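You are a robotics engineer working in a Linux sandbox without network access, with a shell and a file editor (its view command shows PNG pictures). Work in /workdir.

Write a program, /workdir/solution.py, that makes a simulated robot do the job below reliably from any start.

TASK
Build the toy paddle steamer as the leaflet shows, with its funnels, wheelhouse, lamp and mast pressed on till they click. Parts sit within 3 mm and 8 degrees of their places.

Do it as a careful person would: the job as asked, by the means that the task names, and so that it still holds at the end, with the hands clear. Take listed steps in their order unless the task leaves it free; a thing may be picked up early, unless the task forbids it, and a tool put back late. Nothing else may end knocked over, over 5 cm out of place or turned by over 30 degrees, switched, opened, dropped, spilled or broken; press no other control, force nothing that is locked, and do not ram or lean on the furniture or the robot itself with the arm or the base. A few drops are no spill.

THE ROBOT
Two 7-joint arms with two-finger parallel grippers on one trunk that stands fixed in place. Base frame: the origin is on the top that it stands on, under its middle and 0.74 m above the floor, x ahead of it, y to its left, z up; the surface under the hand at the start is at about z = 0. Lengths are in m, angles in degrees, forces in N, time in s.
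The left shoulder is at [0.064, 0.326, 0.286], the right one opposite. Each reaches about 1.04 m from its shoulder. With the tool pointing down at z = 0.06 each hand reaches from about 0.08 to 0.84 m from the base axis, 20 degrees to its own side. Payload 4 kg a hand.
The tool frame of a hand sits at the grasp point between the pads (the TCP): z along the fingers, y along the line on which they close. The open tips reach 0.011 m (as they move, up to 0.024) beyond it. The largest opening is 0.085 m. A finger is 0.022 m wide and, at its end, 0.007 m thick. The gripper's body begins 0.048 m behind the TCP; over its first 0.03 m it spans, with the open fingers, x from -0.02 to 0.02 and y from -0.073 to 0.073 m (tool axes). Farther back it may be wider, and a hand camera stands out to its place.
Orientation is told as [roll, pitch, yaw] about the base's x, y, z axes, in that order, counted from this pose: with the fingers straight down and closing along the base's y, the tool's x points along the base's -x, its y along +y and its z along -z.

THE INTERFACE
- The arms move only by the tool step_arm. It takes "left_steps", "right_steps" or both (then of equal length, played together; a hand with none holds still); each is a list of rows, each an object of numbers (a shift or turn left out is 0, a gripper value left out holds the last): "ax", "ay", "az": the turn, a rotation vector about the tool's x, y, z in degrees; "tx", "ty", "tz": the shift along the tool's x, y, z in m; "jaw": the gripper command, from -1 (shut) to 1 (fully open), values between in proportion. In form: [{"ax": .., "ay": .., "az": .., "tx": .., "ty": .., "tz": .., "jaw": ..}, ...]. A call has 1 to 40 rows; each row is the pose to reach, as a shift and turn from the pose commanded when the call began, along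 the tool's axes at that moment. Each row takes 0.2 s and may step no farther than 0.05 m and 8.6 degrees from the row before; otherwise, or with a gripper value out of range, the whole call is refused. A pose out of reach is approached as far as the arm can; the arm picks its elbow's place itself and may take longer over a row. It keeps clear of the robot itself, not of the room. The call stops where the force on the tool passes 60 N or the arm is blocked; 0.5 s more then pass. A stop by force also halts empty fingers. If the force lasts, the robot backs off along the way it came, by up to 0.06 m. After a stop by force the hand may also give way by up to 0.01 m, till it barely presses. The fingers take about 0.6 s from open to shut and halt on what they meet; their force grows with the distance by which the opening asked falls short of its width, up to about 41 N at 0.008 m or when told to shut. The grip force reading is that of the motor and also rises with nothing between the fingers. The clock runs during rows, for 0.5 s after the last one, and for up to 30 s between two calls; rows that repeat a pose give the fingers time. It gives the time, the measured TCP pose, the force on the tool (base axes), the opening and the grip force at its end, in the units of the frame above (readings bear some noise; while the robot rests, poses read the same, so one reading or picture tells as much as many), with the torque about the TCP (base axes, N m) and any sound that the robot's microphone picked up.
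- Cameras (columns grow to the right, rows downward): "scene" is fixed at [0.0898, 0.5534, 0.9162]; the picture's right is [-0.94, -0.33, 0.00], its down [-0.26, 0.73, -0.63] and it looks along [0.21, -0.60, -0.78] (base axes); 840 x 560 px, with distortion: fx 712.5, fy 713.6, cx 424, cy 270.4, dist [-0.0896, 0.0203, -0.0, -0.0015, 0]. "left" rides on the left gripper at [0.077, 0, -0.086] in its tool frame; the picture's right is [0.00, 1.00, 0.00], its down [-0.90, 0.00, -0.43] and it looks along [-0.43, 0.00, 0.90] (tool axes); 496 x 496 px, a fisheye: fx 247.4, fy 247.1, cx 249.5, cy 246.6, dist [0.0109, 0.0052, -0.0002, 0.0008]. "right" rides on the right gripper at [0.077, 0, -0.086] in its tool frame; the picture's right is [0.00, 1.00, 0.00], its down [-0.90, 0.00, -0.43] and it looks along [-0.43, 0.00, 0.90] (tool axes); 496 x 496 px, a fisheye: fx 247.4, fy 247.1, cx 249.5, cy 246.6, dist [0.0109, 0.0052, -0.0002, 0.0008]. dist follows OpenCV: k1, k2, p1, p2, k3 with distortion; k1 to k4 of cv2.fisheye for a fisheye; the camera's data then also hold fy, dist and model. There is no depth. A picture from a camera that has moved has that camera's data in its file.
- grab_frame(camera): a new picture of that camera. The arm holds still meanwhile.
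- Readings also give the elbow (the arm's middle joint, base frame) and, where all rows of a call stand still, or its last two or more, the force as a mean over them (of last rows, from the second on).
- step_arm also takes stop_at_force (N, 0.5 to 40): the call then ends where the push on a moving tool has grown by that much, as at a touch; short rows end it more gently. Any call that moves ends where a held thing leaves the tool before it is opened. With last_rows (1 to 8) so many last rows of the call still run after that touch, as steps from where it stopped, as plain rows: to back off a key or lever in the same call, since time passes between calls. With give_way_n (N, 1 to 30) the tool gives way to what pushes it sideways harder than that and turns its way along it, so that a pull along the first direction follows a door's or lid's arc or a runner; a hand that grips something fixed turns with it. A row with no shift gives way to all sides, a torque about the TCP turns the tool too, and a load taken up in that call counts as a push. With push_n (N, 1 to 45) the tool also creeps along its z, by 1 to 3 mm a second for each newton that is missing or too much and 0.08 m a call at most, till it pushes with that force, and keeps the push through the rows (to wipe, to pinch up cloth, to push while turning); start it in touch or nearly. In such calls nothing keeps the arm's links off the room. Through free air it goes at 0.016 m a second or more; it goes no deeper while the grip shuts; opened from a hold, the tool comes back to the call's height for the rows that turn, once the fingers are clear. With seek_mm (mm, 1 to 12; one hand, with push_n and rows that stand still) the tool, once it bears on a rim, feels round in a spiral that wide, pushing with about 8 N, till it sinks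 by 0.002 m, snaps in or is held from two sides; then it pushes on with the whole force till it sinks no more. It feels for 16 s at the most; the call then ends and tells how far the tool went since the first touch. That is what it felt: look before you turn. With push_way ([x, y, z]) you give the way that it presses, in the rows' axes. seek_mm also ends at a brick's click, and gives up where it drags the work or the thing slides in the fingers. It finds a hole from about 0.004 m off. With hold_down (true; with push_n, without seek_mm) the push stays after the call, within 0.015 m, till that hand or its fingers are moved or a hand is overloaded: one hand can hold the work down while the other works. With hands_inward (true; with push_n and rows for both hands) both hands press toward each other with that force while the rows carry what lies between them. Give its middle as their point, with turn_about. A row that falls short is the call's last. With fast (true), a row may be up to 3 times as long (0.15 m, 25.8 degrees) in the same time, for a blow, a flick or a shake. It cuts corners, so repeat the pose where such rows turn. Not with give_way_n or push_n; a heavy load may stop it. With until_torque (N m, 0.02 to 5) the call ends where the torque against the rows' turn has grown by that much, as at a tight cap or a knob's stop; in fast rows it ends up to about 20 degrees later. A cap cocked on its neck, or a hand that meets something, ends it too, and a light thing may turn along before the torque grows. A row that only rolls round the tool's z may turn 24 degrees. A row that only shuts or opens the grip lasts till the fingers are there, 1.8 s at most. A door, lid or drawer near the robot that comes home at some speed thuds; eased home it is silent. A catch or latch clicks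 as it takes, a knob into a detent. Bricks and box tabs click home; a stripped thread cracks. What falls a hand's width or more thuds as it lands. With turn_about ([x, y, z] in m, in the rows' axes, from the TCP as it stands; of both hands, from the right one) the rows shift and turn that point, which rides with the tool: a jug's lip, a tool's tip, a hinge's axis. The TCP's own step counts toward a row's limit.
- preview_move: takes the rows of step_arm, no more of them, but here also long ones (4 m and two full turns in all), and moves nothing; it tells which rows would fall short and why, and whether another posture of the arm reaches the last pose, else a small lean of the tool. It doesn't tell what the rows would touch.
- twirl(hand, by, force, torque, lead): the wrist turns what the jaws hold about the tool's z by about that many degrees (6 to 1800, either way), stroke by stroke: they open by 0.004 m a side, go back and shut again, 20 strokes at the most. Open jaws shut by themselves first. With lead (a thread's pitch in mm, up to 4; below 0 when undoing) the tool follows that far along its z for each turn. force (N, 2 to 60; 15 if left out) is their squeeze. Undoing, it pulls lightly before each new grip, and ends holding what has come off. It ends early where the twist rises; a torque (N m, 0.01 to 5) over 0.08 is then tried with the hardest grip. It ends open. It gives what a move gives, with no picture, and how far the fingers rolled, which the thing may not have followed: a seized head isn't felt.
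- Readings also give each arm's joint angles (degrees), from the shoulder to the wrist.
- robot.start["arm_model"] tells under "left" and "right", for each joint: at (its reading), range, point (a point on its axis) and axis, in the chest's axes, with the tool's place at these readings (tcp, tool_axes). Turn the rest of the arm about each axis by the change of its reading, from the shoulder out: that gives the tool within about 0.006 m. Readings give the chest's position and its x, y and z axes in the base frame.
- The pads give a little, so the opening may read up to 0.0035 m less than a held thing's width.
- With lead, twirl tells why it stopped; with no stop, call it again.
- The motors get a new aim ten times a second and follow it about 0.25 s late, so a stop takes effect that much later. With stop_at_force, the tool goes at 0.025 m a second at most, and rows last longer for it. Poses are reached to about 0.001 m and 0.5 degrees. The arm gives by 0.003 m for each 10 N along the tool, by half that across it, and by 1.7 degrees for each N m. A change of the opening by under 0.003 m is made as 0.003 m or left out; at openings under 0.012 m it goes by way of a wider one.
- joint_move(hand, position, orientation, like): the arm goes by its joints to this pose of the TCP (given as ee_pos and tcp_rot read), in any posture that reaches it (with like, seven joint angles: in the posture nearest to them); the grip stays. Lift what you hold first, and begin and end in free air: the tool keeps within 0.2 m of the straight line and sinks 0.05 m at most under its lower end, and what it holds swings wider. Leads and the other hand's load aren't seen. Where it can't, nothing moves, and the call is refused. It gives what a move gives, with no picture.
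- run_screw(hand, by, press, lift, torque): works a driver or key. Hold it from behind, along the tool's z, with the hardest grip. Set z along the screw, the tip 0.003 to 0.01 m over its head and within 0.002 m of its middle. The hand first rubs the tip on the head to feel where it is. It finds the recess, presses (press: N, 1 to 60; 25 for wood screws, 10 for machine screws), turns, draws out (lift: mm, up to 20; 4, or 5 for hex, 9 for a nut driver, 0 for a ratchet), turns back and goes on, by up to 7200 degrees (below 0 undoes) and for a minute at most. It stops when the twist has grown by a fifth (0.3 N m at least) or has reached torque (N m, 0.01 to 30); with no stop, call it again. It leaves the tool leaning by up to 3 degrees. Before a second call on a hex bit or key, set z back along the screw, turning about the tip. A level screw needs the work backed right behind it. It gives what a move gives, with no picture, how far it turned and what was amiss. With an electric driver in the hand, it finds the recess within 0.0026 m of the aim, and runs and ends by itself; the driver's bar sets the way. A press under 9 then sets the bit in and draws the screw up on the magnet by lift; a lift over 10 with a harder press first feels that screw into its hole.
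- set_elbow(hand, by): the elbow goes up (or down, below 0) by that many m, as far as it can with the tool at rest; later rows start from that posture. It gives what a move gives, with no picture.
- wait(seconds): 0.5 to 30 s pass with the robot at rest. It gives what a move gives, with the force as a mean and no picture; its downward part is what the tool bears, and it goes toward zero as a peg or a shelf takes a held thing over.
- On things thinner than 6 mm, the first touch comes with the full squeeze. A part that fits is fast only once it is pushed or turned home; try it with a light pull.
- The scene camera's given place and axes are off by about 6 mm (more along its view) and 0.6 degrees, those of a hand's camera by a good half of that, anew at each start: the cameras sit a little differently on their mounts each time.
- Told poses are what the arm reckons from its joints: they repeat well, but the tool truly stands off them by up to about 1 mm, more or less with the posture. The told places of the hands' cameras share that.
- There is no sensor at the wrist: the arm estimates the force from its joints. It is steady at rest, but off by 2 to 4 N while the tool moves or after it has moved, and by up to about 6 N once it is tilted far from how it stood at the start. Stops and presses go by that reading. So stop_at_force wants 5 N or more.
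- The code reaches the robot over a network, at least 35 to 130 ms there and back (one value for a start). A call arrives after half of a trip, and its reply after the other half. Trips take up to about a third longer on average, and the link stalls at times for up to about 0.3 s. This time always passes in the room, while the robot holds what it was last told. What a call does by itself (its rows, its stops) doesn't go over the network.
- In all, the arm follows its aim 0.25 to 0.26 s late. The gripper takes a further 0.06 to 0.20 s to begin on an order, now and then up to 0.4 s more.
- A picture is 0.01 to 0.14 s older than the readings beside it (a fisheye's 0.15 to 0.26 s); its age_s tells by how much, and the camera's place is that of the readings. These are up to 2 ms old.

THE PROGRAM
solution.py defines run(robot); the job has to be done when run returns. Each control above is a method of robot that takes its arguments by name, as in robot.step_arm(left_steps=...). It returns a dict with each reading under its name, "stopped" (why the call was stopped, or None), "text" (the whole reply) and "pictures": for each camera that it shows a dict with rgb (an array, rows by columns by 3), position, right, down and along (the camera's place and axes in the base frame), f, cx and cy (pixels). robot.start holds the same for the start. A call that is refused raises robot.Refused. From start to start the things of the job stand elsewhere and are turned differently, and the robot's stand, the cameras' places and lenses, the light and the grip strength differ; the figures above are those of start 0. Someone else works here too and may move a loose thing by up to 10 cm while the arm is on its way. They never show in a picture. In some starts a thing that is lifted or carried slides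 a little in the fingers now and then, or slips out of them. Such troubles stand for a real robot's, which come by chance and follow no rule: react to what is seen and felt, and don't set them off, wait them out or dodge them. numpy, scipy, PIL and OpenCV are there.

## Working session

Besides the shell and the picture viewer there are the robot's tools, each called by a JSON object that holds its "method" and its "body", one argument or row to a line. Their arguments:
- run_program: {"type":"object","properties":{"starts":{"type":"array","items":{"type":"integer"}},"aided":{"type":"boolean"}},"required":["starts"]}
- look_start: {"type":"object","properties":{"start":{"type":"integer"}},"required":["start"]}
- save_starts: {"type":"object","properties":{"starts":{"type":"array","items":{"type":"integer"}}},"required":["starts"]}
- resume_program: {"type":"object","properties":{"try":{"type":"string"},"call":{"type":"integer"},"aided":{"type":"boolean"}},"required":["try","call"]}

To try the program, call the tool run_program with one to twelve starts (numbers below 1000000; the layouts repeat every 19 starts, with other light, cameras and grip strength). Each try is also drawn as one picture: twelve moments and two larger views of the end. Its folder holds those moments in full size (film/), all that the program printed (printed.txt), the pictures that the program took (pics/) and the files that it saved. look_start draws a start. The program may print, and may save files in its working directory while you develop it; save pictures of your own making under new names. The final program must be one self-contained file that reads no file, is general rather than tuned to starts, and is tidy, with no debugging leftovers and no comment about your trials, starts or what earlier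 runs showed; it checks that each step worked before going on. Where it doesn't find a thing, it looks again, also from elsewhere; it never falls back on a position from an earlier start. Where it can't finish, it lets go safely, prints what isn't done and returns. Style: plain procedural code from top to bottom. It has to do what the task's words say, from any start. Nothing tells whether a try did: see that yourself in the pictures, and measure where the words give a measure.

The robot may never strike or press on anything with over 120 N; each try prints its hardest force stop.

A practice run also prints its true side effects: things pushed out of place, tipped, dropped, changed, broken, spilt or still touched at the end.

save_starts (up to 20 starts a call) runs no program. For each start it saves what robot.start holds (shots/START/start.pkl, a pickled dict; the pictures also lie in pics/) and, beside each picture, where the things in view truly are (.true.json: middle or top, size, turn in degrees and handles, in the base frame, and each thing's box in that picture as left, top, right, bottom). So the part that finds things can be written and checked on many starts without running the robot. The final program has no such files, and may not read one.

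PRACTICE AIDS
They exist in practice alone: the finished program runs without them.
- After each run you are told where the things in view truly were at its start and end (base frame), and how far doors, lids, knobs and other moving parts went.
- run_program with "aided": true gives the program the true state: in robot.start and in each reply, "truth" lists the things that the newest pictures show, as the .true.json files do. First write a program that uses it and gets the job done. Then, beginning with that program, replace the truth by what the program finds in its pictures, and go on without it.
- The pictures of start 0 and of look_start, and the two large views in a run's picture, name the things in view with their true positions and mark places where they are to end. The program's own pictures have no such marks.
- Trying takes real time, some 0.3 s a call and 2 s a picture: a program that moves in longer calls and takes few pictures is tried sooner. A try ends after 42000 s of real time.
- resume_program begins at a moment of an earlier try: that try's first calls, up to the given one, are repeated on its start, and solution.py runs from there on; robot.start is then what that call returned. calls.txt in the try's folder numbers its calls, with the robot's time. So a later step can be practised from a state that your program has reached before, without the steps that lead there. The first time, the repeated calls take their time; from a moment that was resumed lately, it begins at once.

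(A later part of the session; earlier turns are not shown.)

View /workdir/pics/a.png

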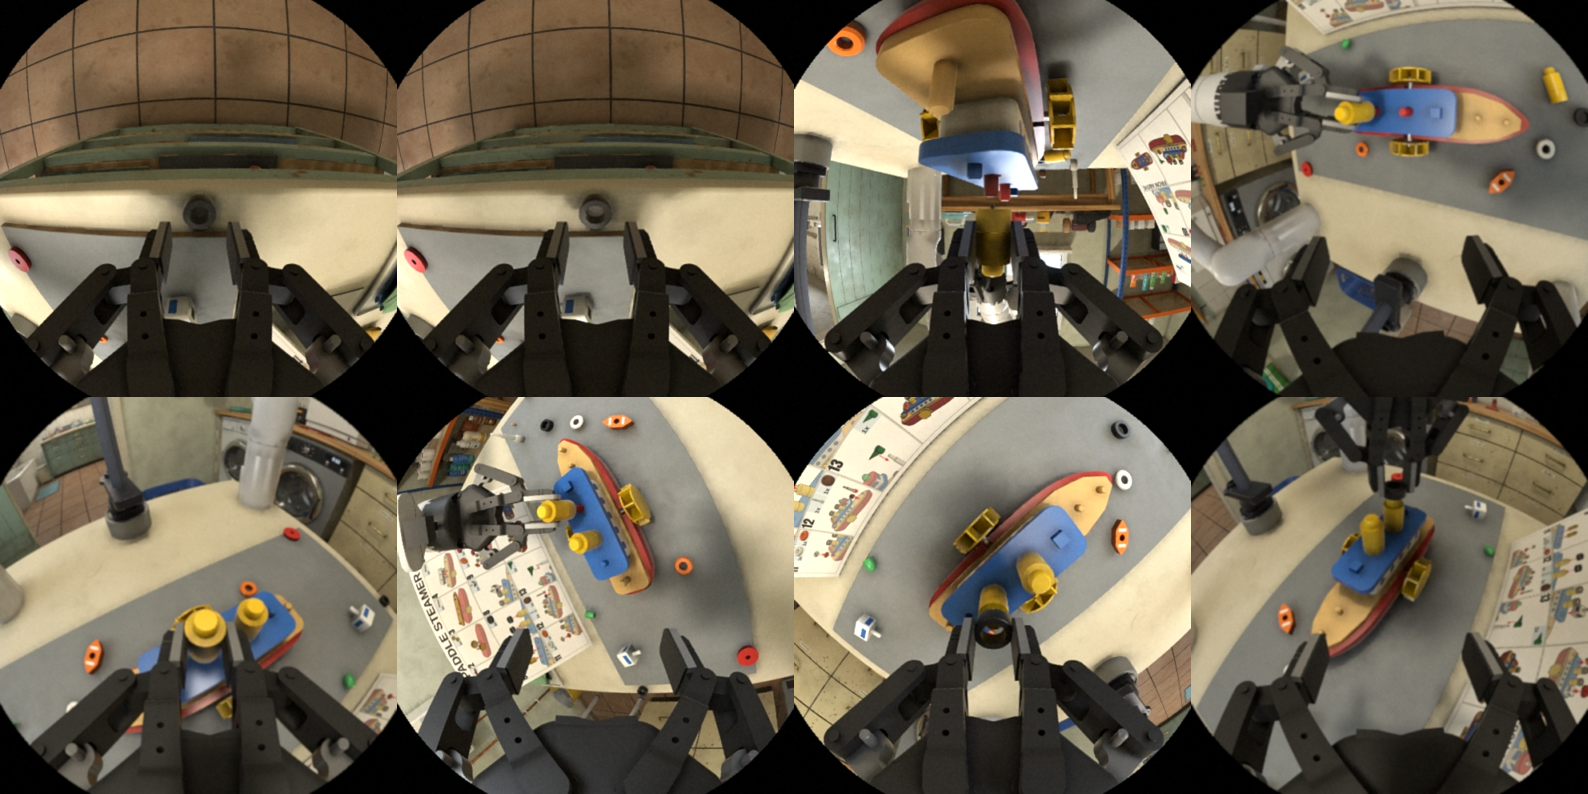

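{"method": "resume_program", "body": {
  "try": "011_start0",
  "call": 162
}}

```text
start 0: the program ran to its end; ended at 720 s after 195 calls; force stops 0; side effects: bt hull tipped; bt hull on the floor; bt wheels on the floor; bt deck on the floor; bt saloon on the floor; bt upper on the floor; picture: runs/012_start0/film.png
truly, at the start (base frame, m): paddle wheel axle middle [0.271, 0.216, 0.037], turned 93.0 degrees; main deck middle [0.455, -0.025, 0.025], turned -90.0 degrees; boat saloon middle [0.25, -0.02, 0.022], turned -90.0 degrees; upper deck middle [0.231, -0.327, 0.018], turned 115.0 degrees; funnel top middle [0.465, 0.363, 0.006], turned 30.0 degrees; funnel top middle [0.383, -0.247, 0.015], turned -78.0 degrees; wheelhouse roof middle [0.219, 0.289, 0.014], turned -124.0 degrees; lifeboat middle [0.269, -0.144, 0.016], turned 53.0 degrees; lifebuoy ring middle [0.284, 0.103, 0.014], turned 102.0 degrees; lifebuoy ring middle [0.328, -0.199, 0.014], turned -55.0 degrees; cargo barrel middle [0.384, -0.379, 0.019], turned 125.0 degrees; boat flag middle [0.313, -0.328, 0.019], turned -86.0 degrees; boat funnel middle [0.41, 0.18, 0.021], turned -31.0 degrees; boat funnel middle [0.415, -0.199, 0.021], turned 114.0 degrees; boat wheelhouse middle [0.434, 0.238, 0.024], turned -168.0 degrees; boat lamp middle [0.491, 0.138, 0.017], turned 159.0 degrees
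truly, at the end (base frame, m): paddle wheel axle middle [0.51, -0.966, -0.675], turned 100.0 degrees; boat saloon middle [0.494, -0.982, -0.697], turned 137.0 degrees; upper deck middle [0.482, -0.995, -0.708], turned 138.0 degrees; funnel top middle [-0.325, -1.179, -0.734], turned -133.0 degrees; funnel top middle [0.229, -1.74, -0.728], turned -170.0 degrees; wheelhouse roof middle [0.422, -0.977, -0.721], turned -22.0 degrees; lifeboat middle [0.501, -0.832, -0.733], turned -153.0 degrees; lifebuoy ring middle [0.352, 0.177, 0.014], turned -171.0 degrees; cargo barrel middle [-0.121, -1.305, -0.73], turned 164.0 degrees; boat flag middle [0.313, -0.328, 0.019], turned -86.0 degrees; boat wheelhouse middle [0.427, -0.971, -0.717], turned 138.0 degrees; boat mast middle [0.484, -0.378, 0.014], turned -169.0 degrees; grey work board middle [0.355, -0.02, 0.011], turned -90.0 degrees; toy paddle steamer leaflet middle [0.629, -0.001, 0.133], turned -91.0 degrees
2. -0.] w27.2 el0
  fit [326, 329] hull [-0.2 -0.2  0. ] [-0.  0.  0.] white ring [-0.5 -0.3  0.2] [-0.1  1.1 -0.3] [0.28, 0.88] off [ 4.3  3.  19.1] [ 0.6 -1.   0.1]
    330 671s/901 r line_up 4 [357.5  96.6 109.7] F [-1. -1. -0.] w27.2 el7
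    331 672s/904 r look 0 [357.5  96.6 109.5] F [-1. -1. -1.] w27.2 el7
    333 674s/908 r look 0 [357.5  96.6 109.6] F [-1. -1. -0.] w27.2 el7
  fit [332, 334] hull [ 0.8  0.  -0. ] [ 0.  -0.  -0.1] white ring [ 0.7  0.2 -0.2] [ 0.  -1.7  0.2] [0.34, 0.91] off [16.6 10.1 14.6] [-0.7  1.5  0.1]
    335 676s/915 r line_up 5 [356.2 114.8  99. ] F [-0.  1. -0.] w27.2 el3
    336 677s/916 r look 0 [356.2 114.9  99.5] F [-0.  1. -0.] w27.2 el4
    338 679s/921 l look_across 3 [356.4 280.  139.9] F [-0.  0. -2.] w85.3 el122
    339 680s/922 r look 0 [356.2 114.8  99.4] F [-0.  1. -0.] w27.2 el4
  fit [337, 340] hull [-0.3 -0.4  0. ] [-0.   0.   0.3] white ring [-0.4 -0.1  2.2] [ 0.1  6.4 -0.4] [0.43, 0.62] off [113.1  67.3   5.2] [ 3.2 -5.1  0.3]
    341 682s/927 r line_up 6 [354.7 181.4  80.8] F [-2.  0.  1.] w27.2 el10
    342 685s/930 r fit_part 10 [354.1 181.8  69.1] F [-1.  0. -0.] w27.2 el9
    343 686s/931 r fit_part 4 [353.7 181.3  65.5] F [-0.  1.  1.] w27.2 el10
    344 688s/933 r set_fingers 1 [353.9 181.5  66.4] F [-0.  0.  1.] w32.3 el10
    345 689s/934 r rise 5 [353.8 181.6  79.9] F [-0. -1.  1.] w32.3 el9
    346 690s/935 r look 0 [353.8 181.6  79.9] F [-0. -1.  1.] w32.3 el9
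    348 691s/937 r look 0 [353.8 181.6  79.9] F [-0. -1.  1.] w32.3 el9
  fit [347, 349] hull [ 0.3 -1.1  0. ] [ 0.  -0.  -1.1] white ring [ 0. -0.  0.] [ 0.  0. -0.] [0.0, 0.0] off [4968.8   67.5   -9.7] [ -0.  -0. -30.]
STEP 15 barrel call 349
  plan barrel (1.85, 'right', 0.006, 8, 7) 2.5s
    350 697s/946 l park 11 [380.3 473.4 240.4] F [-1. -0. -1.] w85.3 el108
    351 705s/991 r travel 36 [ 372.3 -933.5   75.3] F [ 1. -1.  0.] w32.3 el46 {'heard': 'thud, thud, thud, thud'}
  plan barrel (2.98, 'right', 0.006, 7, 7) 3.4s
    352 713s/1003 r travel 22 [ 391.9 -382.8   74. ] F [-1. -1.  1.] w32.3 el69
    353 714s/1005 r look 0 [ 392.  -383.2   74.4] F [-0. -1.  1.] w32.3 el70
  close 354 False 0.99 [ 384.5 -379.9   19. ] moved [0. 0. 0.] [0. 0. 0.]
  plan barrel (2.48, 'right', 0.006, 7, 7) 2.3s
    355 719s/1013 r travel 4 [ 392.1 -383.    74.6] F [-0.  0.  1.] w32.3 el73
    356 720s/1014 r look 0 [ 392.3 -383.    74.3] F [-0. -0.  1.] w32.3 el73
  close 357 False 0.99 [ 384.5 -379.9   19. ] moved [0. 0. 0.] [0. 0. 0.]
Not done 15
```

```bash
cd /workdir && ls && ls runs && wc -l src/* dev/*.py && cat src/10_geometry* src/20_shapes* src/30_parts*
```

```text
data
dev
pics
runs
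shots
solution.py
src
start0
tab.py
002_start1
003_start0
004_start0
005_start0
005_start4
005_start6
006_start0
007_start1
007_start10
007_start11
007_start12
007_start13
007_start14
007_start2
007_start3
007_start5
007_start7
007_start8
007_start9
008_start15
008_start16
008_start17
008_start18
009_start0
010_start0
011_start0
012_start0
    88 src/10_geometry.py
    96 src/20_shapes.py
   132 src/30_parts.py
    83 src/40_robot.py
   109 src/50_cameras.py
    79 src/55_fitting.py
   278 src/60_finding.py
   181 src/70_planning.py
   153 src/80_moving.py
   242 src/90_building.py
    44 dev/base.py
    42 dev/cal0.py
    46 dev/cal1.py
    27 dev/col0.py
    26 dev/col1.py
    10 dev/col2.py
    21 dev/dbg.py
    23 dev/det0.py
    45 dev/det1.py
    15 dev/e1.py
    50 dev/e2.py
    37 dev/e3.py
    41 dev/e4.py
    49 dev/e5.py
    13 dev/ed.py
     8 dev/leaf.py
    33 dev/lib.py
     7 dev/mk.py
    74 dev/mv.py
    29 dev/pad0.py
    12 dev/plan0.py
    22 dev/res0.py
     9 dev/res1.py
    29 dev/res2.py
    19 dev/res3.py
    36 dev/rp.py
    19 dev/sf.py
    37 dev/show.py
    55 dev/shp.py
    26 dev/shp1.py
    51 dev/shp2.py
    12 dev/white.py
    74 dev/wrap.py
  2482 total
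from functools import lru_cache
from itertools import product

import cv2
import numpy as np
from scipy.spatial import ConvexHull, cKDTree
from scipy.spatial.transform import Rotation

MM = 0.001
X, Y, Z = np.eye(3)
HANDS = ("left", "right")
DOWN = np.diag([-1.0, 1.0, -1.0, 1.0])


# ---------------------------------------------------------------- poses (4 x 4 matrices)

def shift(*vector):
    pose = np.eye(4)
    pose[:3, 3] = np.ravel(vector)
    return pose


def turn(axis, degrees):
    pose = np.eye(4)
    pose[:3, :3] = cv2.Rodrigues(unit(axis) * np.radians(degrees))[0]
    return pose


def frame(x, y, z, origin):
    pose = np.eye(4)
    pose[:3] = np.column_stack([x, y, z, origin])
    return pose


def inverse(pose):
    back = np.eye(4)
    back[:3, :3] = pose[:3, :3].T
    back[:3, 3] = -pose[:3, :3].T @ pose[:3, 3]
    return back


def apply(pose, points):
    return points @ pose[:3, :3].T + pose[:3, 3]


def nudge(twist, pivot):
    """A shift (first three numbers) and a rotation vector (last three) about a pivot."""
    pose = np.eye(4)
    pose[:3, :3] = cv2.Rodrigues(np.array(twist[3:], float))[0]
    pose[:3, 3] = pivot - pose[:3, :3] @ pivot + twist[:3]
    return pose


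def rotation_between(a, b):
    return Rotation.from_matrix(b[:3, :3] @ a[:3, :3].T).as_rotvec()


def gap(a, b):
    """Distance and angle (degrees) between two poses."""
    cosine = (np.sum(a[:3, :3] * b[:3, :3]) - 1) / 2
    return length(a[:3, 3] - b[:3, 3]), np.degrees(np.arccos(np.clip(cosine, -1, 1)))


def blend(a, b, share):
    return nudge(share * np.r_[b[:3, 3] - a[:3, 3], rotation_between(a, b)], a[:3, 3]) @ a


def length(vectors):
    return np.sqrt(np.sum(np.square(vectors), axis=-1))


def unit(vectors):
    vectors = np.asarray(vectors, float)
    return vectors / (length(vectors)[..., None] + 1e-12)


def angle(a, b):
    return np.degrees(np.arccos(np.clip(unit(a) @ unit(b), -1, 1)))


def heading(vector):
    return np.degrees(np.arctan2(vector[1], vector[0]))


def wrap(degrees, period=360):
    return (degrees + period / 2) % period - period / 2


# ---------------------------------------------------------------- shapes (in mm)

def along_edges(starts, ends, spacing):
    """Points spread over line segments, with the segment and the length that each stands for."""
    sizes = length(ends - starts)
    counts = np.maximum(1, np.round(sizes / spacing)).astype(int)
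    which = np.repeat(np.arange(len(counts)), counts)
    share = np.concatenate([(np.arange(n) + 0.5) / n for n in counts])
    return starts[which] + (ends - starts)[which] * share[:, None], which, (sizes / counts)[which]


def solid(corners, paint):
    """A convex piece: its corners, its faces and the edges between them."""
    corners = np.array(corners, float) * MM
    hull = ConvexHull(corners)
    normals = hull.equations[:, :3]
    edges = [[*corners[np.delete(hull.simplices[i], k)], normals[i], normals[j]]
             for i, neighbours in enumerate(hull.neighbors) for k, j in enumerate(neighbours)
             if j > i and normals[i] @ normals[j] < 0.99999]
    middle = (corners.max(0) + corners.min(0)) / 2
    return {"corners": corners[hull.vertices], "edges": np.array(edges), "paint": paint,
            "planes": np.unique(hull.equations.round(6), axis=0),
            "triangles": corners[hull.simplices], "normals": normals,
            "middle": middle, "radius": length(corners - middle).max()}


def mark(outline, normal, paint):
    """The outline of a hole or a printed patch on a face."""
    outline = np.array(outline, float) * MM
    edges = []
    for a, b in zip(outline, np.roll(outline, -1, 0)):
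        edges.append([a, b, normal, unit(outline.mean(0) - (a + b) / 2)])
    return {"edges": np.array(edges), "paint": paint, "outline": outline, "normal": np.array(normal)}


def circle(diameter, z, x=0.0, sides=28):
    around = np.linspace(0, 2 * np.pi, sides, endpoint=False)
    radius = diameter / 2 * (1 + 3.3 / sides ** 2)
    return np.column_stack([x + radius * np.cos(around), radius * np.sin(around), np.full(sides, z)])


def turned(profile, paint, x=0.0, y=0.0):
    """A round piece from (diameter, height) pairs."""
    sides = 28 if max(d for d, _ in profile) > 12 else 16
    return solid(np.vstack([circle(d, z, x, sides) for d, z in profile]) + y * Y, paint)


def slab(outline, low, high, paint):
    return solid([(x, y, z) for x, y in outline for z in (low, high)], paint)


def mirrored(half):
    return [(x, side * y) for x, y in half for side in (1, -1)]


def rounded(back, front, half_width, radius):
    arc = np.radians(np.linspace(0, 90, 5))
    return mirrored([(end + way * radius * (np.cos(a) - 1), half_width + radius * (np.sin(a) - 1))
                     for end, way in ((back, -1), (front, 1)) for a in arc])


def bore(diameter, height, paint, x=0.0):
    return [mark(circle(diameter, 0, x), -Z, paint), mark(circle(diameter, height, x), Z, paint)]


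def skin_of(piece, spacing):
    """Points spread evenly over a piece's faces, with their normals."""
    a, b, c = piece["triangles"].transpose(1, 0, 2)
    areas = np.cumsum(length(np.cross(b - a, c - a)) / 2)
    steps = np.arange(0.5, areas[-1] / spacing ** 2)
    which = np.searchsorted(areas, steps * spacing ** 2)
    u, v = np.sqrt(steps[:, None] * 0.7548777 % 1), steps[:, None] * 0.5698403 % 1
    return a[which] + u * (b - a)[which] + u * v * (c - b)[which], piece["normals"][which]


def model(solids, marks, spacing, edges_from=-np.inf, bulk=()):
    """Edge samples to see a part by, and surface samples to avoid it by. Bulk is only avoided."""
    pieces = solids + marks
    edges = np.concatenate([piece["edges"] for piece in pieces])
    owner = np.concatenate([np.full(len(piece["edges"]), i) for i, piece in enumerate(pieces)])
    samples = along_edges(edges[:, 0], edges[:, 1], spacing * MM)
    points, which, sizes = (column[samples[0][:, 2] > edges_from * MM] for column in samples)
    edges, owner = edges[which], owner[which]
    sharp = np.sum(edges[:, 2] * edges[:, 3], 1) < 0.6
    corners = np.vstack([piece["corners"] for piece in [*solids, *bulk]])
    middle = (corners.max(0) + corners.min(0)) / 2
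    skins = [skin_of(piece, 2 * spacing * MM) for piece in solids]
    skin, normals = (np.vstack(column) for column in zip(*skins))
    return {"solids": solids, "points": points, "sizes": sizes, "printed": owner >= len(solids), "sharp": sharp,
            "tangents": unit(edges[:, 1] - edges[:, 0]), "face_a": edges[:, 2], "face_b": edges[:, 3],
            "paints": np.array([piece["paint"] for piece in pieces])[owner], "paint": solids[0]["paint"],
            "skin": skin, "normals": normals, "cloud": np.vstack([corners, skin, points[sharp][::2]]),
            "skin paints": np.repeat([piece["paint"] for piece in solids], [len(s) for s, _ in skins]),
            "corners": corners, "middle": middle, "radius": length(corners - middle).max()}


# ---------------------------------------------------------------- the kit
# Each part's frame has its origin under its socket, z up and x toward the bow.

POST = 22
HULL_TOP, DECK, SALOON, UPPER = 40.3, 10.0, 26.0, 8.0
BOARD = (150, 360, 9)
HULL_LINE = [(-117.1, 8), (-115, 19.7), (-108.8, 29), (-100, 33.8), (-80, 36.7), (-50, 37.2), (-4.8, 37.6),
             (4.8, 37.6), (40, 37.3), (70, 36.5), (95, 34.4), (120, 28.3), (140, 19.1), (154.1, 9.6), (160.2, 2)]


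def hull_shape():
    layers = ((HULL_TOP, 1, 1), (8.6, 0.92, 0.934), (0, 0.85, 0.76))
    solids = [solid([(x if abs(x) < 10 else x * long, y * wide, z) for z, long, wide in layers
                     for x, y in mirrored(HULL_LINE) if x * side > 0], "red") for side in (-1, 1)]
    solids.append(slab(mirrored([(-5, 36), (5, 36)]), 8, 31, "red"))
    solids += [peg(9.7, HULL_TOP, 100, "red", x) for x in (-POST, POST)]
    return model(solids, [], 2.5, edges_from=HULL_TOP - 1)


def axle_shape():
    def drum(diameter, ends, paint, sides):
        return solid(np.vstack([circle(diameter, y, 0, sides) for y in ends])[:, [0, 2, 1]], paint)
    wheels = [drum(51, (41.8 * side, 60.1 * side), "yellow", 28) for side in (1, -1)]
    rims = [dict(wheel, edges=wheel["edges"][np.ptp(wheel["edges"][:, :2, 1], axis=1) < MM]) for wheel in wheels]
    return model(rims + [drum(4, (-42, 42), "steel", 12)], [], 2,
                 bulk=[drum(55.5, (y - 3, y + 3), "yellow", 40) for y in (-55, -47, 47, 55)])


def post_holes(height, paint):
    return bore(11.1, height, paint, -POST) + bore(11.1, height, paint, POST)


def peg(diameter, low, high, paint, x=0.0, y=0.0):
    return turned([(diameter, low), (diameter, high - 3), (diameter - 2, high)], paint, x, y)


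def deck_shape():
    stern = [(x, y) for x, y in rounded(-110.3, 0, 29, 12) if x < -50]
    plate = slab(stern + mirrored([(90, 29), (125.4, 21), (149, 6)]), 0, DECK, "tan")
    pegs = [peg(9.7, DECK, 32, "tan", -92), peg(7.8, DECK, 20, "tan", 98), peg(7.8, DECK, 22, "tan", 131)]
    return model([plate] + pegs, post_holes(DECK, "tan"), 2)


def saloon_shape():
    return model([slab(rounded(-60, 60, 23, 8), 0, SALOON, "white")], post_holes(SALOON, "white"), 2)


def upper_deck_shape():
    return model([slab(rounded(-76, 76, 27, 12), 0, UPPER, "blue"), peg(8, UPPER, 17, "blue", -56),
                  slab(mirrored([(50.3, 5.7), (61.7, 5.7)]), UPPER, 15, "blue")],
                 post_holes(UPPER, "blue"), 1.5)


def funnel_shape():
    return model([turned([(24, 0), (24, 36)], "yellow"), turned([(15, 36), (15, 42.5), (13.3, 44.7)], "yellow")],
                 bore(11, 36, "yellow")[:1], 1.5)


def ring_shape(profile, hole, paint):
    return model([turned(profile, paint)], bore(hole, profile[-1][1], paint), 1.2)


def wheelhouse_shape():
    socket = mark([(-6.4, -6.4, 0), (6.4, -6.4, 0), (6.4, 6.4, 0), (-6.4, 6.4, 0)], -Z, "white")
    pane = ((-1, 13), (1, 13), (1, 22), (-1, 22))
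    windows = [mark([(15 * side, 11 * u, z) for u, z in pane], side * X, "white") for side in (1, -1)]
    windows += [mark([(9 * u, 17 * side, z) for u, z in pane], side * Y, "white") for side in (1, -1)]
    return model([slab(rounded(-15, 15, 17, 4), 0, 26, "glazed"), peg(8, 26, 44, "glazed")],
                 [socket] + windows, 1.3)


def lifeboat_shape():
    thwarts = [mark([(x, side * y, 13) for x, y in ((-7, 8.8), (7, 8.8), (7, 13.2), (-7, 13.2))], Z, "orange")
               for side in (1, -1)]
    return model([slab(mirrored([(-11, 11), (11, 11), (-1.3, 24.8), (1.3, 24.8)]), 0, 13, "orange")],
                 bore(9, 13, "orange") + thwarts, 1.2)


def lamp_shape():
    return model([turned([(16, 0), (16, 13.5), (14.6, 16), (9, 19.5)], "green")], bore(9, 20, "green")[:1], 1)


def mast_shape():
    return model([turned([(16, 0), (16, 19.7), (10, 23.5)], "white"), turned([(10, 23), (10, 58)], "white"),
                  peg(6.3, 58, 82, "white")], bore(9, 20, "white")[:1], 1.5)


def flag_shape():
    pennant = solid([(x, y, z) for x, z in ((-6, 1.3), (-6, 18.7), (-32, 10)) for y in (-0.9, 0.9)], "green")
    return model([turned([(13.8, 0), (13.8, 20)], "green"), pennant], bore(7.2, 20, "green"), 1)


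@lru_cache(maxsize=None)
def shape_of(kind):
    buoy = [(23, 0), (26.6, 1.3), (27.8, 3.2), (27.8, 5.8), (26.6, 7.7), (23, 9)]
    rings = {"funnel top": ([(25.8, 0), (25.8, 12)], 16, "black"),
             "roof": ([(40, 0), (40, 9)], 9, "red"),
             "orange ring": (buoy, 12, "orange"), "white ring": (buoy, 12, "white"),
             "barrel": ([(17.2, 0), (20.7, 7.5), (20.7, 12.5), (17.2, 20)], 9, "brown")}
    if kind in rings:
        return ring_shape(*rings[kind])
    if kind == "board":
        return model([slab(mirrored([(-BOARD[0], BOARD[1]), BOARD[:2]]), 0, BOARD[2], "grey")], [], 4,
                     bulk=[peg(8, 14, 21, "tan", 100, y) for y in (-260, -315)])
    if kind == "arm base":
        return model([turned([(94, 0), (94, 340)], "white")], [], 6)
    if kind == "trunk":
        return model([turned([(104, 0), (104, 90)], "grey"), slab(rounded(-150, 70, 50, 20), 85, 125, "black"),
                      turned([(40, 125), (40, 600)], "black")], [], 6)
    if kind == "leaflet":
        return model([solid([(x, y, z) for x, z in ((0, 0), (142, 270), (178, 0)) for y in (-209, 209)],
                            "paper")], [], 8)
    return {"hull": hull_shape, "axle": axle_shape, "main deck": deck_shape, "saloon": saloon_shape,
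            "upper deck": upper_deck_shape, "funnel": funnel_shape, "wheelhouse": wheelhouse_shape,
            "lifeboat": lifeboat_shape, "lamp": lamp_shape, "mast": mast_shape, "flag": flag_shape}[kind]()


ROUND = ("funnel", "funnel top", "roof", "lamp", "orange ring", "white ring", "barrel", "mast")
REVERSIBLE = ("funnel top", "roof", "orange ring", "white ring", "barrel")
TWO_ENDED = ("axle", "saloon", "lifeboat", "board")


@lru_cache(maxsize=None)
def symmetries(kind):
    """The moves, in its own frame, that leave a part looking the same."""
    spins = [turn(Z, a) for a in range(0, 360, 15 if kind in ROUND else 180 if kind in TWO_ENDED else 360)]
    if kind == "axle":
        return [spin @ turn(Y, a) for spin in spins for a in range(0, 360, 15)]
    flip = shift(2 * shape_of(kind)["middle"]) @ turn(X, 180)
    return spins + [spin @ flip for spin in spins if kind in REVERSIBLE]
```

```bash
cd /workdir && cat src/40_robot* src/50_cameras* src/55_fitting*
```

```text
# ---------------------------------------------------------------- the robot's body

SIDE = {"left": 1, "right": -1}
OTHER = {"left": "right", "right": "left"}
UPPER_ARM, FOREARM, WRIST = 0.4208, 0.3143, 0.3095
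OPEN = 0.085
RELEASE = 2.5 * MM


def tip_reach(opening):
    """How far the finger tips reach beyond the TCP."""
    return np.sqrt(0.0575 ** 2 - (0.037 - (OPEN - opening) / 2) ** 2) - 0.033


@lru_cache(maxsize=200)
def hand_boxes(opening):
    """The hand as boxes in the tool frame: low corners and high corners. The pads come first."""
    y, tip = opening / 2 / MM, tip_reach(opening) / MM
    outer = max(y + 32, 64)
    finger = [(-11, y, tip - 38, 11, y + 7.5, tip), (-11, y + 6, tip - 40, 11, y + 13.5, tip - 7),
              (-14, y + 3, tip - 56, 14, y + 32, tip - 41),
              (-19.5, min(y, 8 + y / 2), -62, 19.5, y + 15, tip - 38),
              (-14, y + 10, -62, 14, max(y + 32, 50), tip - 54), (-20, 0, -95, 20, outer, -50)]
    boxes = [(x0, min(s * y0, s * y1), z0, x1, max(s * y0, s * y1), z1)
             for x0, y0, z0, x1, y1, z1 in finger for s in (1, -1)]
    boxes += [(-18, -25, -90, 18, 25, -48), (-30, -38, -100, 30, 38, -85), (-39, -39, -145, 39, 39, -98),
              (-58, -20, -125, -30, 20, -86), (62, -17, -115, 99, 17, -80), (35, -10, -125, 70, 10, -100),
              (30, -47, -178, 76, 47, -138), (-44, -44, -260, 44, 44, -145)]
    boxes = np.array(boxes) * MM
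    return boxes[:, :3], boxes[:, 3:]


@lru_cache(maxsize=200)
def hand_points(opening, spacing):
    """Points that fill the hand's boxes, their corners included."""
    return np.vstack([np.stack(np.meshgrid(*(np.linspace(a, b, int((b - a) / spacing) + 2)
                                             for a, b in zip(low, high))), -1).reshape(-1, 3)
                      for low, high in zip(*hand_boxes(opening))])


def shoulder_of(hand):
    return np.array([0.06, 0.33 * SIDE[hand], 0.2857])


def posture(hand, pose, swivel=0.0):
    """Joint angles, elbow and wrist for a tool pose, with the elbow swung aside by swivel degrees."""
    shoulder = shoulder_of(hand)
    wrist = pose[:3, 3] - WRIST * pose[:3, 2]
    line = wrist - shoulder
    span = length(line)
    bend = np.arccos(np.clip((span ** 2 - UPPER_ARM ** 2 - FOREARM ** 2) / (2 * UPPER_ARM * FOREARM), -1, 1))
    lean = np.arccos(line[2] / span) - np.arctan2(FOREARM * np.sin(bend), UPPER_ARM + FOREARM * np.cos(bend))
    upper = turn(line, swivel) @ turn(Z, heading(line)) @ turn(Y, np.degrees(lean))
    rest = (upper @ turn(Y, np.degrees(bend))).T @ pose @ np.diag([-1, -1, 1, 1])
    first, last = euler_zyz(upper), euler_zyz(rest)
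    if abs(first[2]) > 90:
        first = wrap(first * [1, -1, 1] + [180, 0, 180])
    side = SIDE[hand]
    joints = np.r_[first * [-side, 1, side], np.degrees(bend), last * [side, 1, side]]
    return joints, shoulder + UPPER_ARM * upper[:3, 2], wrist


def euler_zyz(m):
    return np.degrees([np.arctan2(m[1, 2], m[0, 2]), np.arccos(np.clip(m[2, 2], -1, 1)),
                       np.arctan2(m[2, 1], -m[2, 0])])


def polar_of(hand, pose, last_joint):
    """A pose as its arm sees it: bearing, distance, height, lean (two numbers) and spin."""
    line = pose[:3, 3] - shoulder_of(hand)
    local = turn(Z, -heading(line)) @ pose
    lean = unit(np.cross(-Z, local[:3, 2])) * angle(-Z, local[:3, 2])
    spin = heading((turn(lean, -length(lean)) @ local)[:3, 0])
    near = -SIDE[hand] * last_joint
    return np.array([heading(line), length(line[:2]), pose[2, 3], *lean[:2], near + wrap(spin - near)])


def from_polar(hand, polar):
    bearing, distance, height, lean_x, lean_y, spin = polar
    return (shift(shoulder_of(hand) * [1, 1, 0]) @ turn(Z, bearing) @ shift(distance, 0, height)
            @ turn([lean_x, lean_y, 0], np.hypot(lean_x, lean_y)) @ turn(Z, spin + 180) @ DOWN)


# ---------------------------------------------------------------- the hands' cameras

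def tool_pose(reading, hand):
    pose = shift(reading[hand + "_ee_pos"])
    pose[:3, :3] = Rotation.from_euler("xyz", reading[hand + "_tcp_rot"], degrees=True).as_matrix()
    return pose @ DOWN


def pose_of(cell, hand):
    return tool_pose(cell["reading"], hand)


def view_of(picture, hand, reading):
    """A hand's picture, with where its camera and both hands were."""
    return {"hand": hand, "rgb": cv2.GaussianBlur(np.asarray(picture["rgb"], np.float32), (0, 0), 0.6),
            "told": frame(picture["right"], picture["down"], picture["along"], picture["position"]),
            "focus": np.array([picture["f"], picture["fy"]]), "centre": np.array([picture["cx"], picture["cy"]]),
            "bend": np.r_[np.array(picture["dist"])[::-1], 1], "maps": {},
            "hands": {h: (tool_pose(reading, h), reading[h + "_gripper_width"]) for h in HANDS}}


def camera_of(cell, view):
    return view["told"] @ cell["mounts"][view["hand"]]


def project(view, camera, points):
    local = (points - camera[:3, 3]) @ camera[:3, :3]
    aside = length(local[..., :2]) + 1e-12
    off_axis = np.arctan2(aside, local[..., 2])
    scale = off_axis * np.polyval(view["bend"], off_axis ** 2) / aside
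    return local[..., :2] * scale[..., None] * view["focus"] + view["centre"]


def sample(image, pixels, method=cv2.INTER_LINEAR):
    grid = np.asarray(pixels, np.float32).reshape(len(pixels), -1, 2)
    return cv2.remap(image, grid, None, method).reshape(pixels.shape[:-1] + image.shape[2:])


def behind_planes(planes, points, eye):
    """Which points a convex piece hides from the eye."""
    near, far = points @ planes[:, :3].T + planes[:, 3], planes[:, :3] @ eye + planes[:, 3]
    cut = near / (near - far + 1e-15)
    return np.where(near > far, cut, 0).max(1).clip(0) < np.where(near <= far, cut, 1).min(1).clip(None, 1)


def grazing(rays, line, radius):
    """Which rays from an eye pass through a ball at the end of a line from it."""
    return np.flatnonzero(line @ line - (rays @ line).clip(0) ** 2 < radius ** 2)


def behind_thing(thing, points, eye, margin):
    back = inverse(thing["pose"])
    points, eye = apply(back, points), apply(back, eye)
    rays = unit(points - eye)
    hidden = np.zeros(len(points), bool)
    for piece in shape_of(thing["kind"])["solids"]:
        close = grazing(rays, piece["middle"] - eye, piece["radius"] + 2 * MM + margin)
        if len(close):
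            hidden[close] |= behind_planes(piece["planes"] - [0, 0, 0, margin], points[close], eye)
    return hidden


def behind_hand(pose, opening, points, eye, own):
    """Which points a hand hides. From its own camera, only the fingers and the palm are in the way."""
    low, high = (corners.T[:, :13 if own else None, None] for corners in hand_boxes(opening))
    points, eye = (apply(inverse(pose), np.atleast_2d(given)).T[:, None] for given in (points, eye))
    first, second = ((bound - points) / (eye - points + 1e-15) for bound in (low - 0.7 * MM, high + 0.7 * MM))
    enter, leave = np.minimum(first, second).max(0), np.maximum(first, second).min(0)
    return (enter.clip(0) < leave.clip(None, 1)).any(0)


def centre_of(thing):
    return apply(thing["pose"], shape_of(thing["kind"])["middle"])


def in_sight(view, camera, points, things):
    """Which points lie in the picture, hidden neither by the hands nor by the things."""
    pixels, eye = project(view, camera, points) - view["centre"], camera[:3, 3]
    seen, rays = (length(pixels) < 252) & (abs(pixels).max(1) < 240), unit(points - eye)
    for hand, (pose, opening) in view["hands"].items():
        if len(grazing(rays, apply(pose, -0.12 * Z) - eye, 0.16)):
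            seen[seen] = ~behind_hand(pose, opening, points[seen], eye, hand == view["hand"])
    for thing in things:
        margin = thing.get("halo", -0.3 * MM)
        close = grazing(rays, centre_of(thing) - eye, shape_of(thing["kind"])["radius"] + margin)
        if len(close):
            seen[close] &= ~behind_thing(thing, points[close], eye, margin)
    return seen


def facing_edges(shape, eye):
    """The edge samples that would show from an eye (in the part's frame) if nothing hid them."""
    rays = unit(eye - shape["points"])
    a, b = np.sum(rays * shape["face_a"], 1), np.sum(rays * shape["face_b"], 1)
    crease = shape["sharp"] & (np.minimum(a, b) > 0.2)
    return np.flatnonzero(np.where(shape["printed"], a > 0.25, (a * b < 0) | crease))


def draw_edges(view, camera, shape, pose, chosen):
    """Edge samples in a picture: points, pixels, outward normals, and the pixels of edge each stands for."""
    points = apply(pose, shape["points"][chosen])
    outward = shape["face_b"][chosen] + shape["face_a"][chosen] * ~shape["printed"][chosen, None]
    steps = np.array([0 * outward, shape["tangents"][chosen], outward]) @ pose[:3, :3].T
    pixels, along, out = project(view, camera, points + 1e-4 * steps)
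    normals = unit((along - pixels)[:, ::-1] * [1, -1])
    normals *= np.where(np.sum(normals * (out - pixels), 1) < 0, -1, 1)[:, None]
    return points, pixels, normals, np.minimum(length(along - pixels) * 1e4 * shape["sizes"][chosen], 4)


# ---------------------------------------------------------------- fitting shapes to edges

TONES = np.array([[0.4, 0.4, 0.4], [1.0, -1.0, 0.0], [0.6, 0.6, -1.2]], np.float32)


def find_edges(view, pixels, normals, reach):
    """How far along each normal the likeliest edge lies (pixels), and how clear it is (0 to 1)."""
    steps = np.arange(-reach - 1, reach + 1.01, 0.25)
    line = sample(view["rgb"], pixels[:, None] + normals[:, None] * steps[:, None], cv2.INTER_CUBIC)
    slope, steps = length((line[:, 8:] - line[:, :-8]) @ TONES.T), steps[5:-5]
    peaks = slope[:, 1:-1] * (slope[:, 1:-1] >= np.maximum(slope[:, 2:], slope[:, :-2]))
    best = np.argmax(np.sqrt(peaks) * np.exp(-(steps / reach) ** 2), 1)
    return steps[best], np.clip((peaks[np.arange(len(best)), best] - 7) / 25, 0, 1)


def freedom(things, pose, shifts, turns):
    """How far things may move together in a fit: mm along and degrees about the axes of a pose."""
    return {"things": things, "frame": pose,
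            "spread": np.r_[np.ones(3) * shifts * MM, np.ones(3) * np.radians(turns)]}


def motion(pose, twist):
    return pose @ nudge(twist, np.zeros(3)) @ inverse(pose)


def among(thing, things):
    return any(thing is other for other in things)


def fit(cell, views, freedoms, reaches=(5, 3, 2, 2), calibrate=False):
    """Move things (and, a little, the cameras) till their edges lie on those in the pictures."""
    things = list({id(thing): thing for free in freedoms for thing in free["things"]}.values())
    blockers = things + [other for other in cell["things"] if not among(other, things)]
    first = len(freedoms)
    freedoms = freedoms + [freedom([], camera_of(cell, view), cell["slack"], cell["slack"] / 8) for view in views]
    freedoms += [freedom([], np.eye(4), 4 * calibrate, 0.5 * calibrate) for _ in HANDS]
    spreads = np.array([free["spread"] for free in freedoms])
    state = np.zeros(spreads.shape)
    began = [thing["pose"] for thing in things]
    movers = [[i for i in range(first) if among(thing, freedoms[i]["things"])] for thing in things]
    for reach in reaches:
        slopes, misses, weights = [np.zeros((1, state.size))], [[0]], [[0]]
        for thing in things:
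            thing["shown"] = thing["matched"] = 0
        for k, view in enumerate(views):
            own = [first + k, first + len(views) + HANDS.index(view["hand"])]
            camera = view["camera"] = camera_of(cell, view) @ nudge((state * spreads)[own].sum(0), np.zeros(3))
            for thing, moved_by in zip(things, movers):
                shape = shape_of(thing["kind"])
                chosen = facing_edges(shape, apply(inverse(thing["pose"]), camera[:3, 3]))
                chosen = chosen[in_sight(view, camera, apply(thing["pose"], shape["points"][chosen]), blockers)]
                if len(chosen) < 4:
                    continue
                points, pixels, normals, sizes = draw_edges(view, camera, shape, thing["pose"], chosen)
                miss, clear = find_edges(view, pixels, normals, reach)
                pull = np.sum((project(view, camera, points + 1e-4 * np.eye(3)[:, None]) - pixels) * normals, 2).T
                slope = np.zeros((len(chosen), *state.shape))
                for i in moved_by + own:
                    pose, sign = (camera, -1e4) if i in own else (freedoms[i]["frame"], 1e4)
                    twists = np.hstack([pull @ pose[:3, :3], np.cross(points - pose[:3, 3], pull) @ pose[:3, :3]])
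                    slope[:, i] = sign * twists * spreads[i]
                slopes.append(slope.reshape(len(chosen), -1))
                misses.append(miss + slopes[-1] @ state.ravel())
                weights.append(clear * sizes / (1 + clear @ sizes / 150))
                thing["shown"] += sizes.sum()
                thing["matched"] += sizes @ (clear * (abs(miss) < 1))
        slopes, misses, weights = np.vstack(slopes), np.concatenate(misses), np.concatenate(weights)
        for scale in (0.6, 0.35, 0.25):
            robust = weights / (1 + ((misses - slopes @ state.ravel()) / (scale * reach)) ** 2) * (2 / reach) ** 2
            doubt = np.linalg.inv(slopes.T * robust @ slopes + np.eye(state.size))
            state = (doubt @ (slopes.T @ (robust * misses))).reshape(state.shape)
        for thing, pose, moved_by in zip(things, began, movers):
            for i in reversed(moved_by):
                pose = motion(freedoms[i]["frame"], state[i] * spreads[i]) @ pose
            thing["pose"] = pose
    for hand, twist in zip(HANDS, (state * spreads)[-2:]):
        cell["mounts"][hand] = cell["mounts"][hand] @ nudge(twist, np.zeros(3))
```

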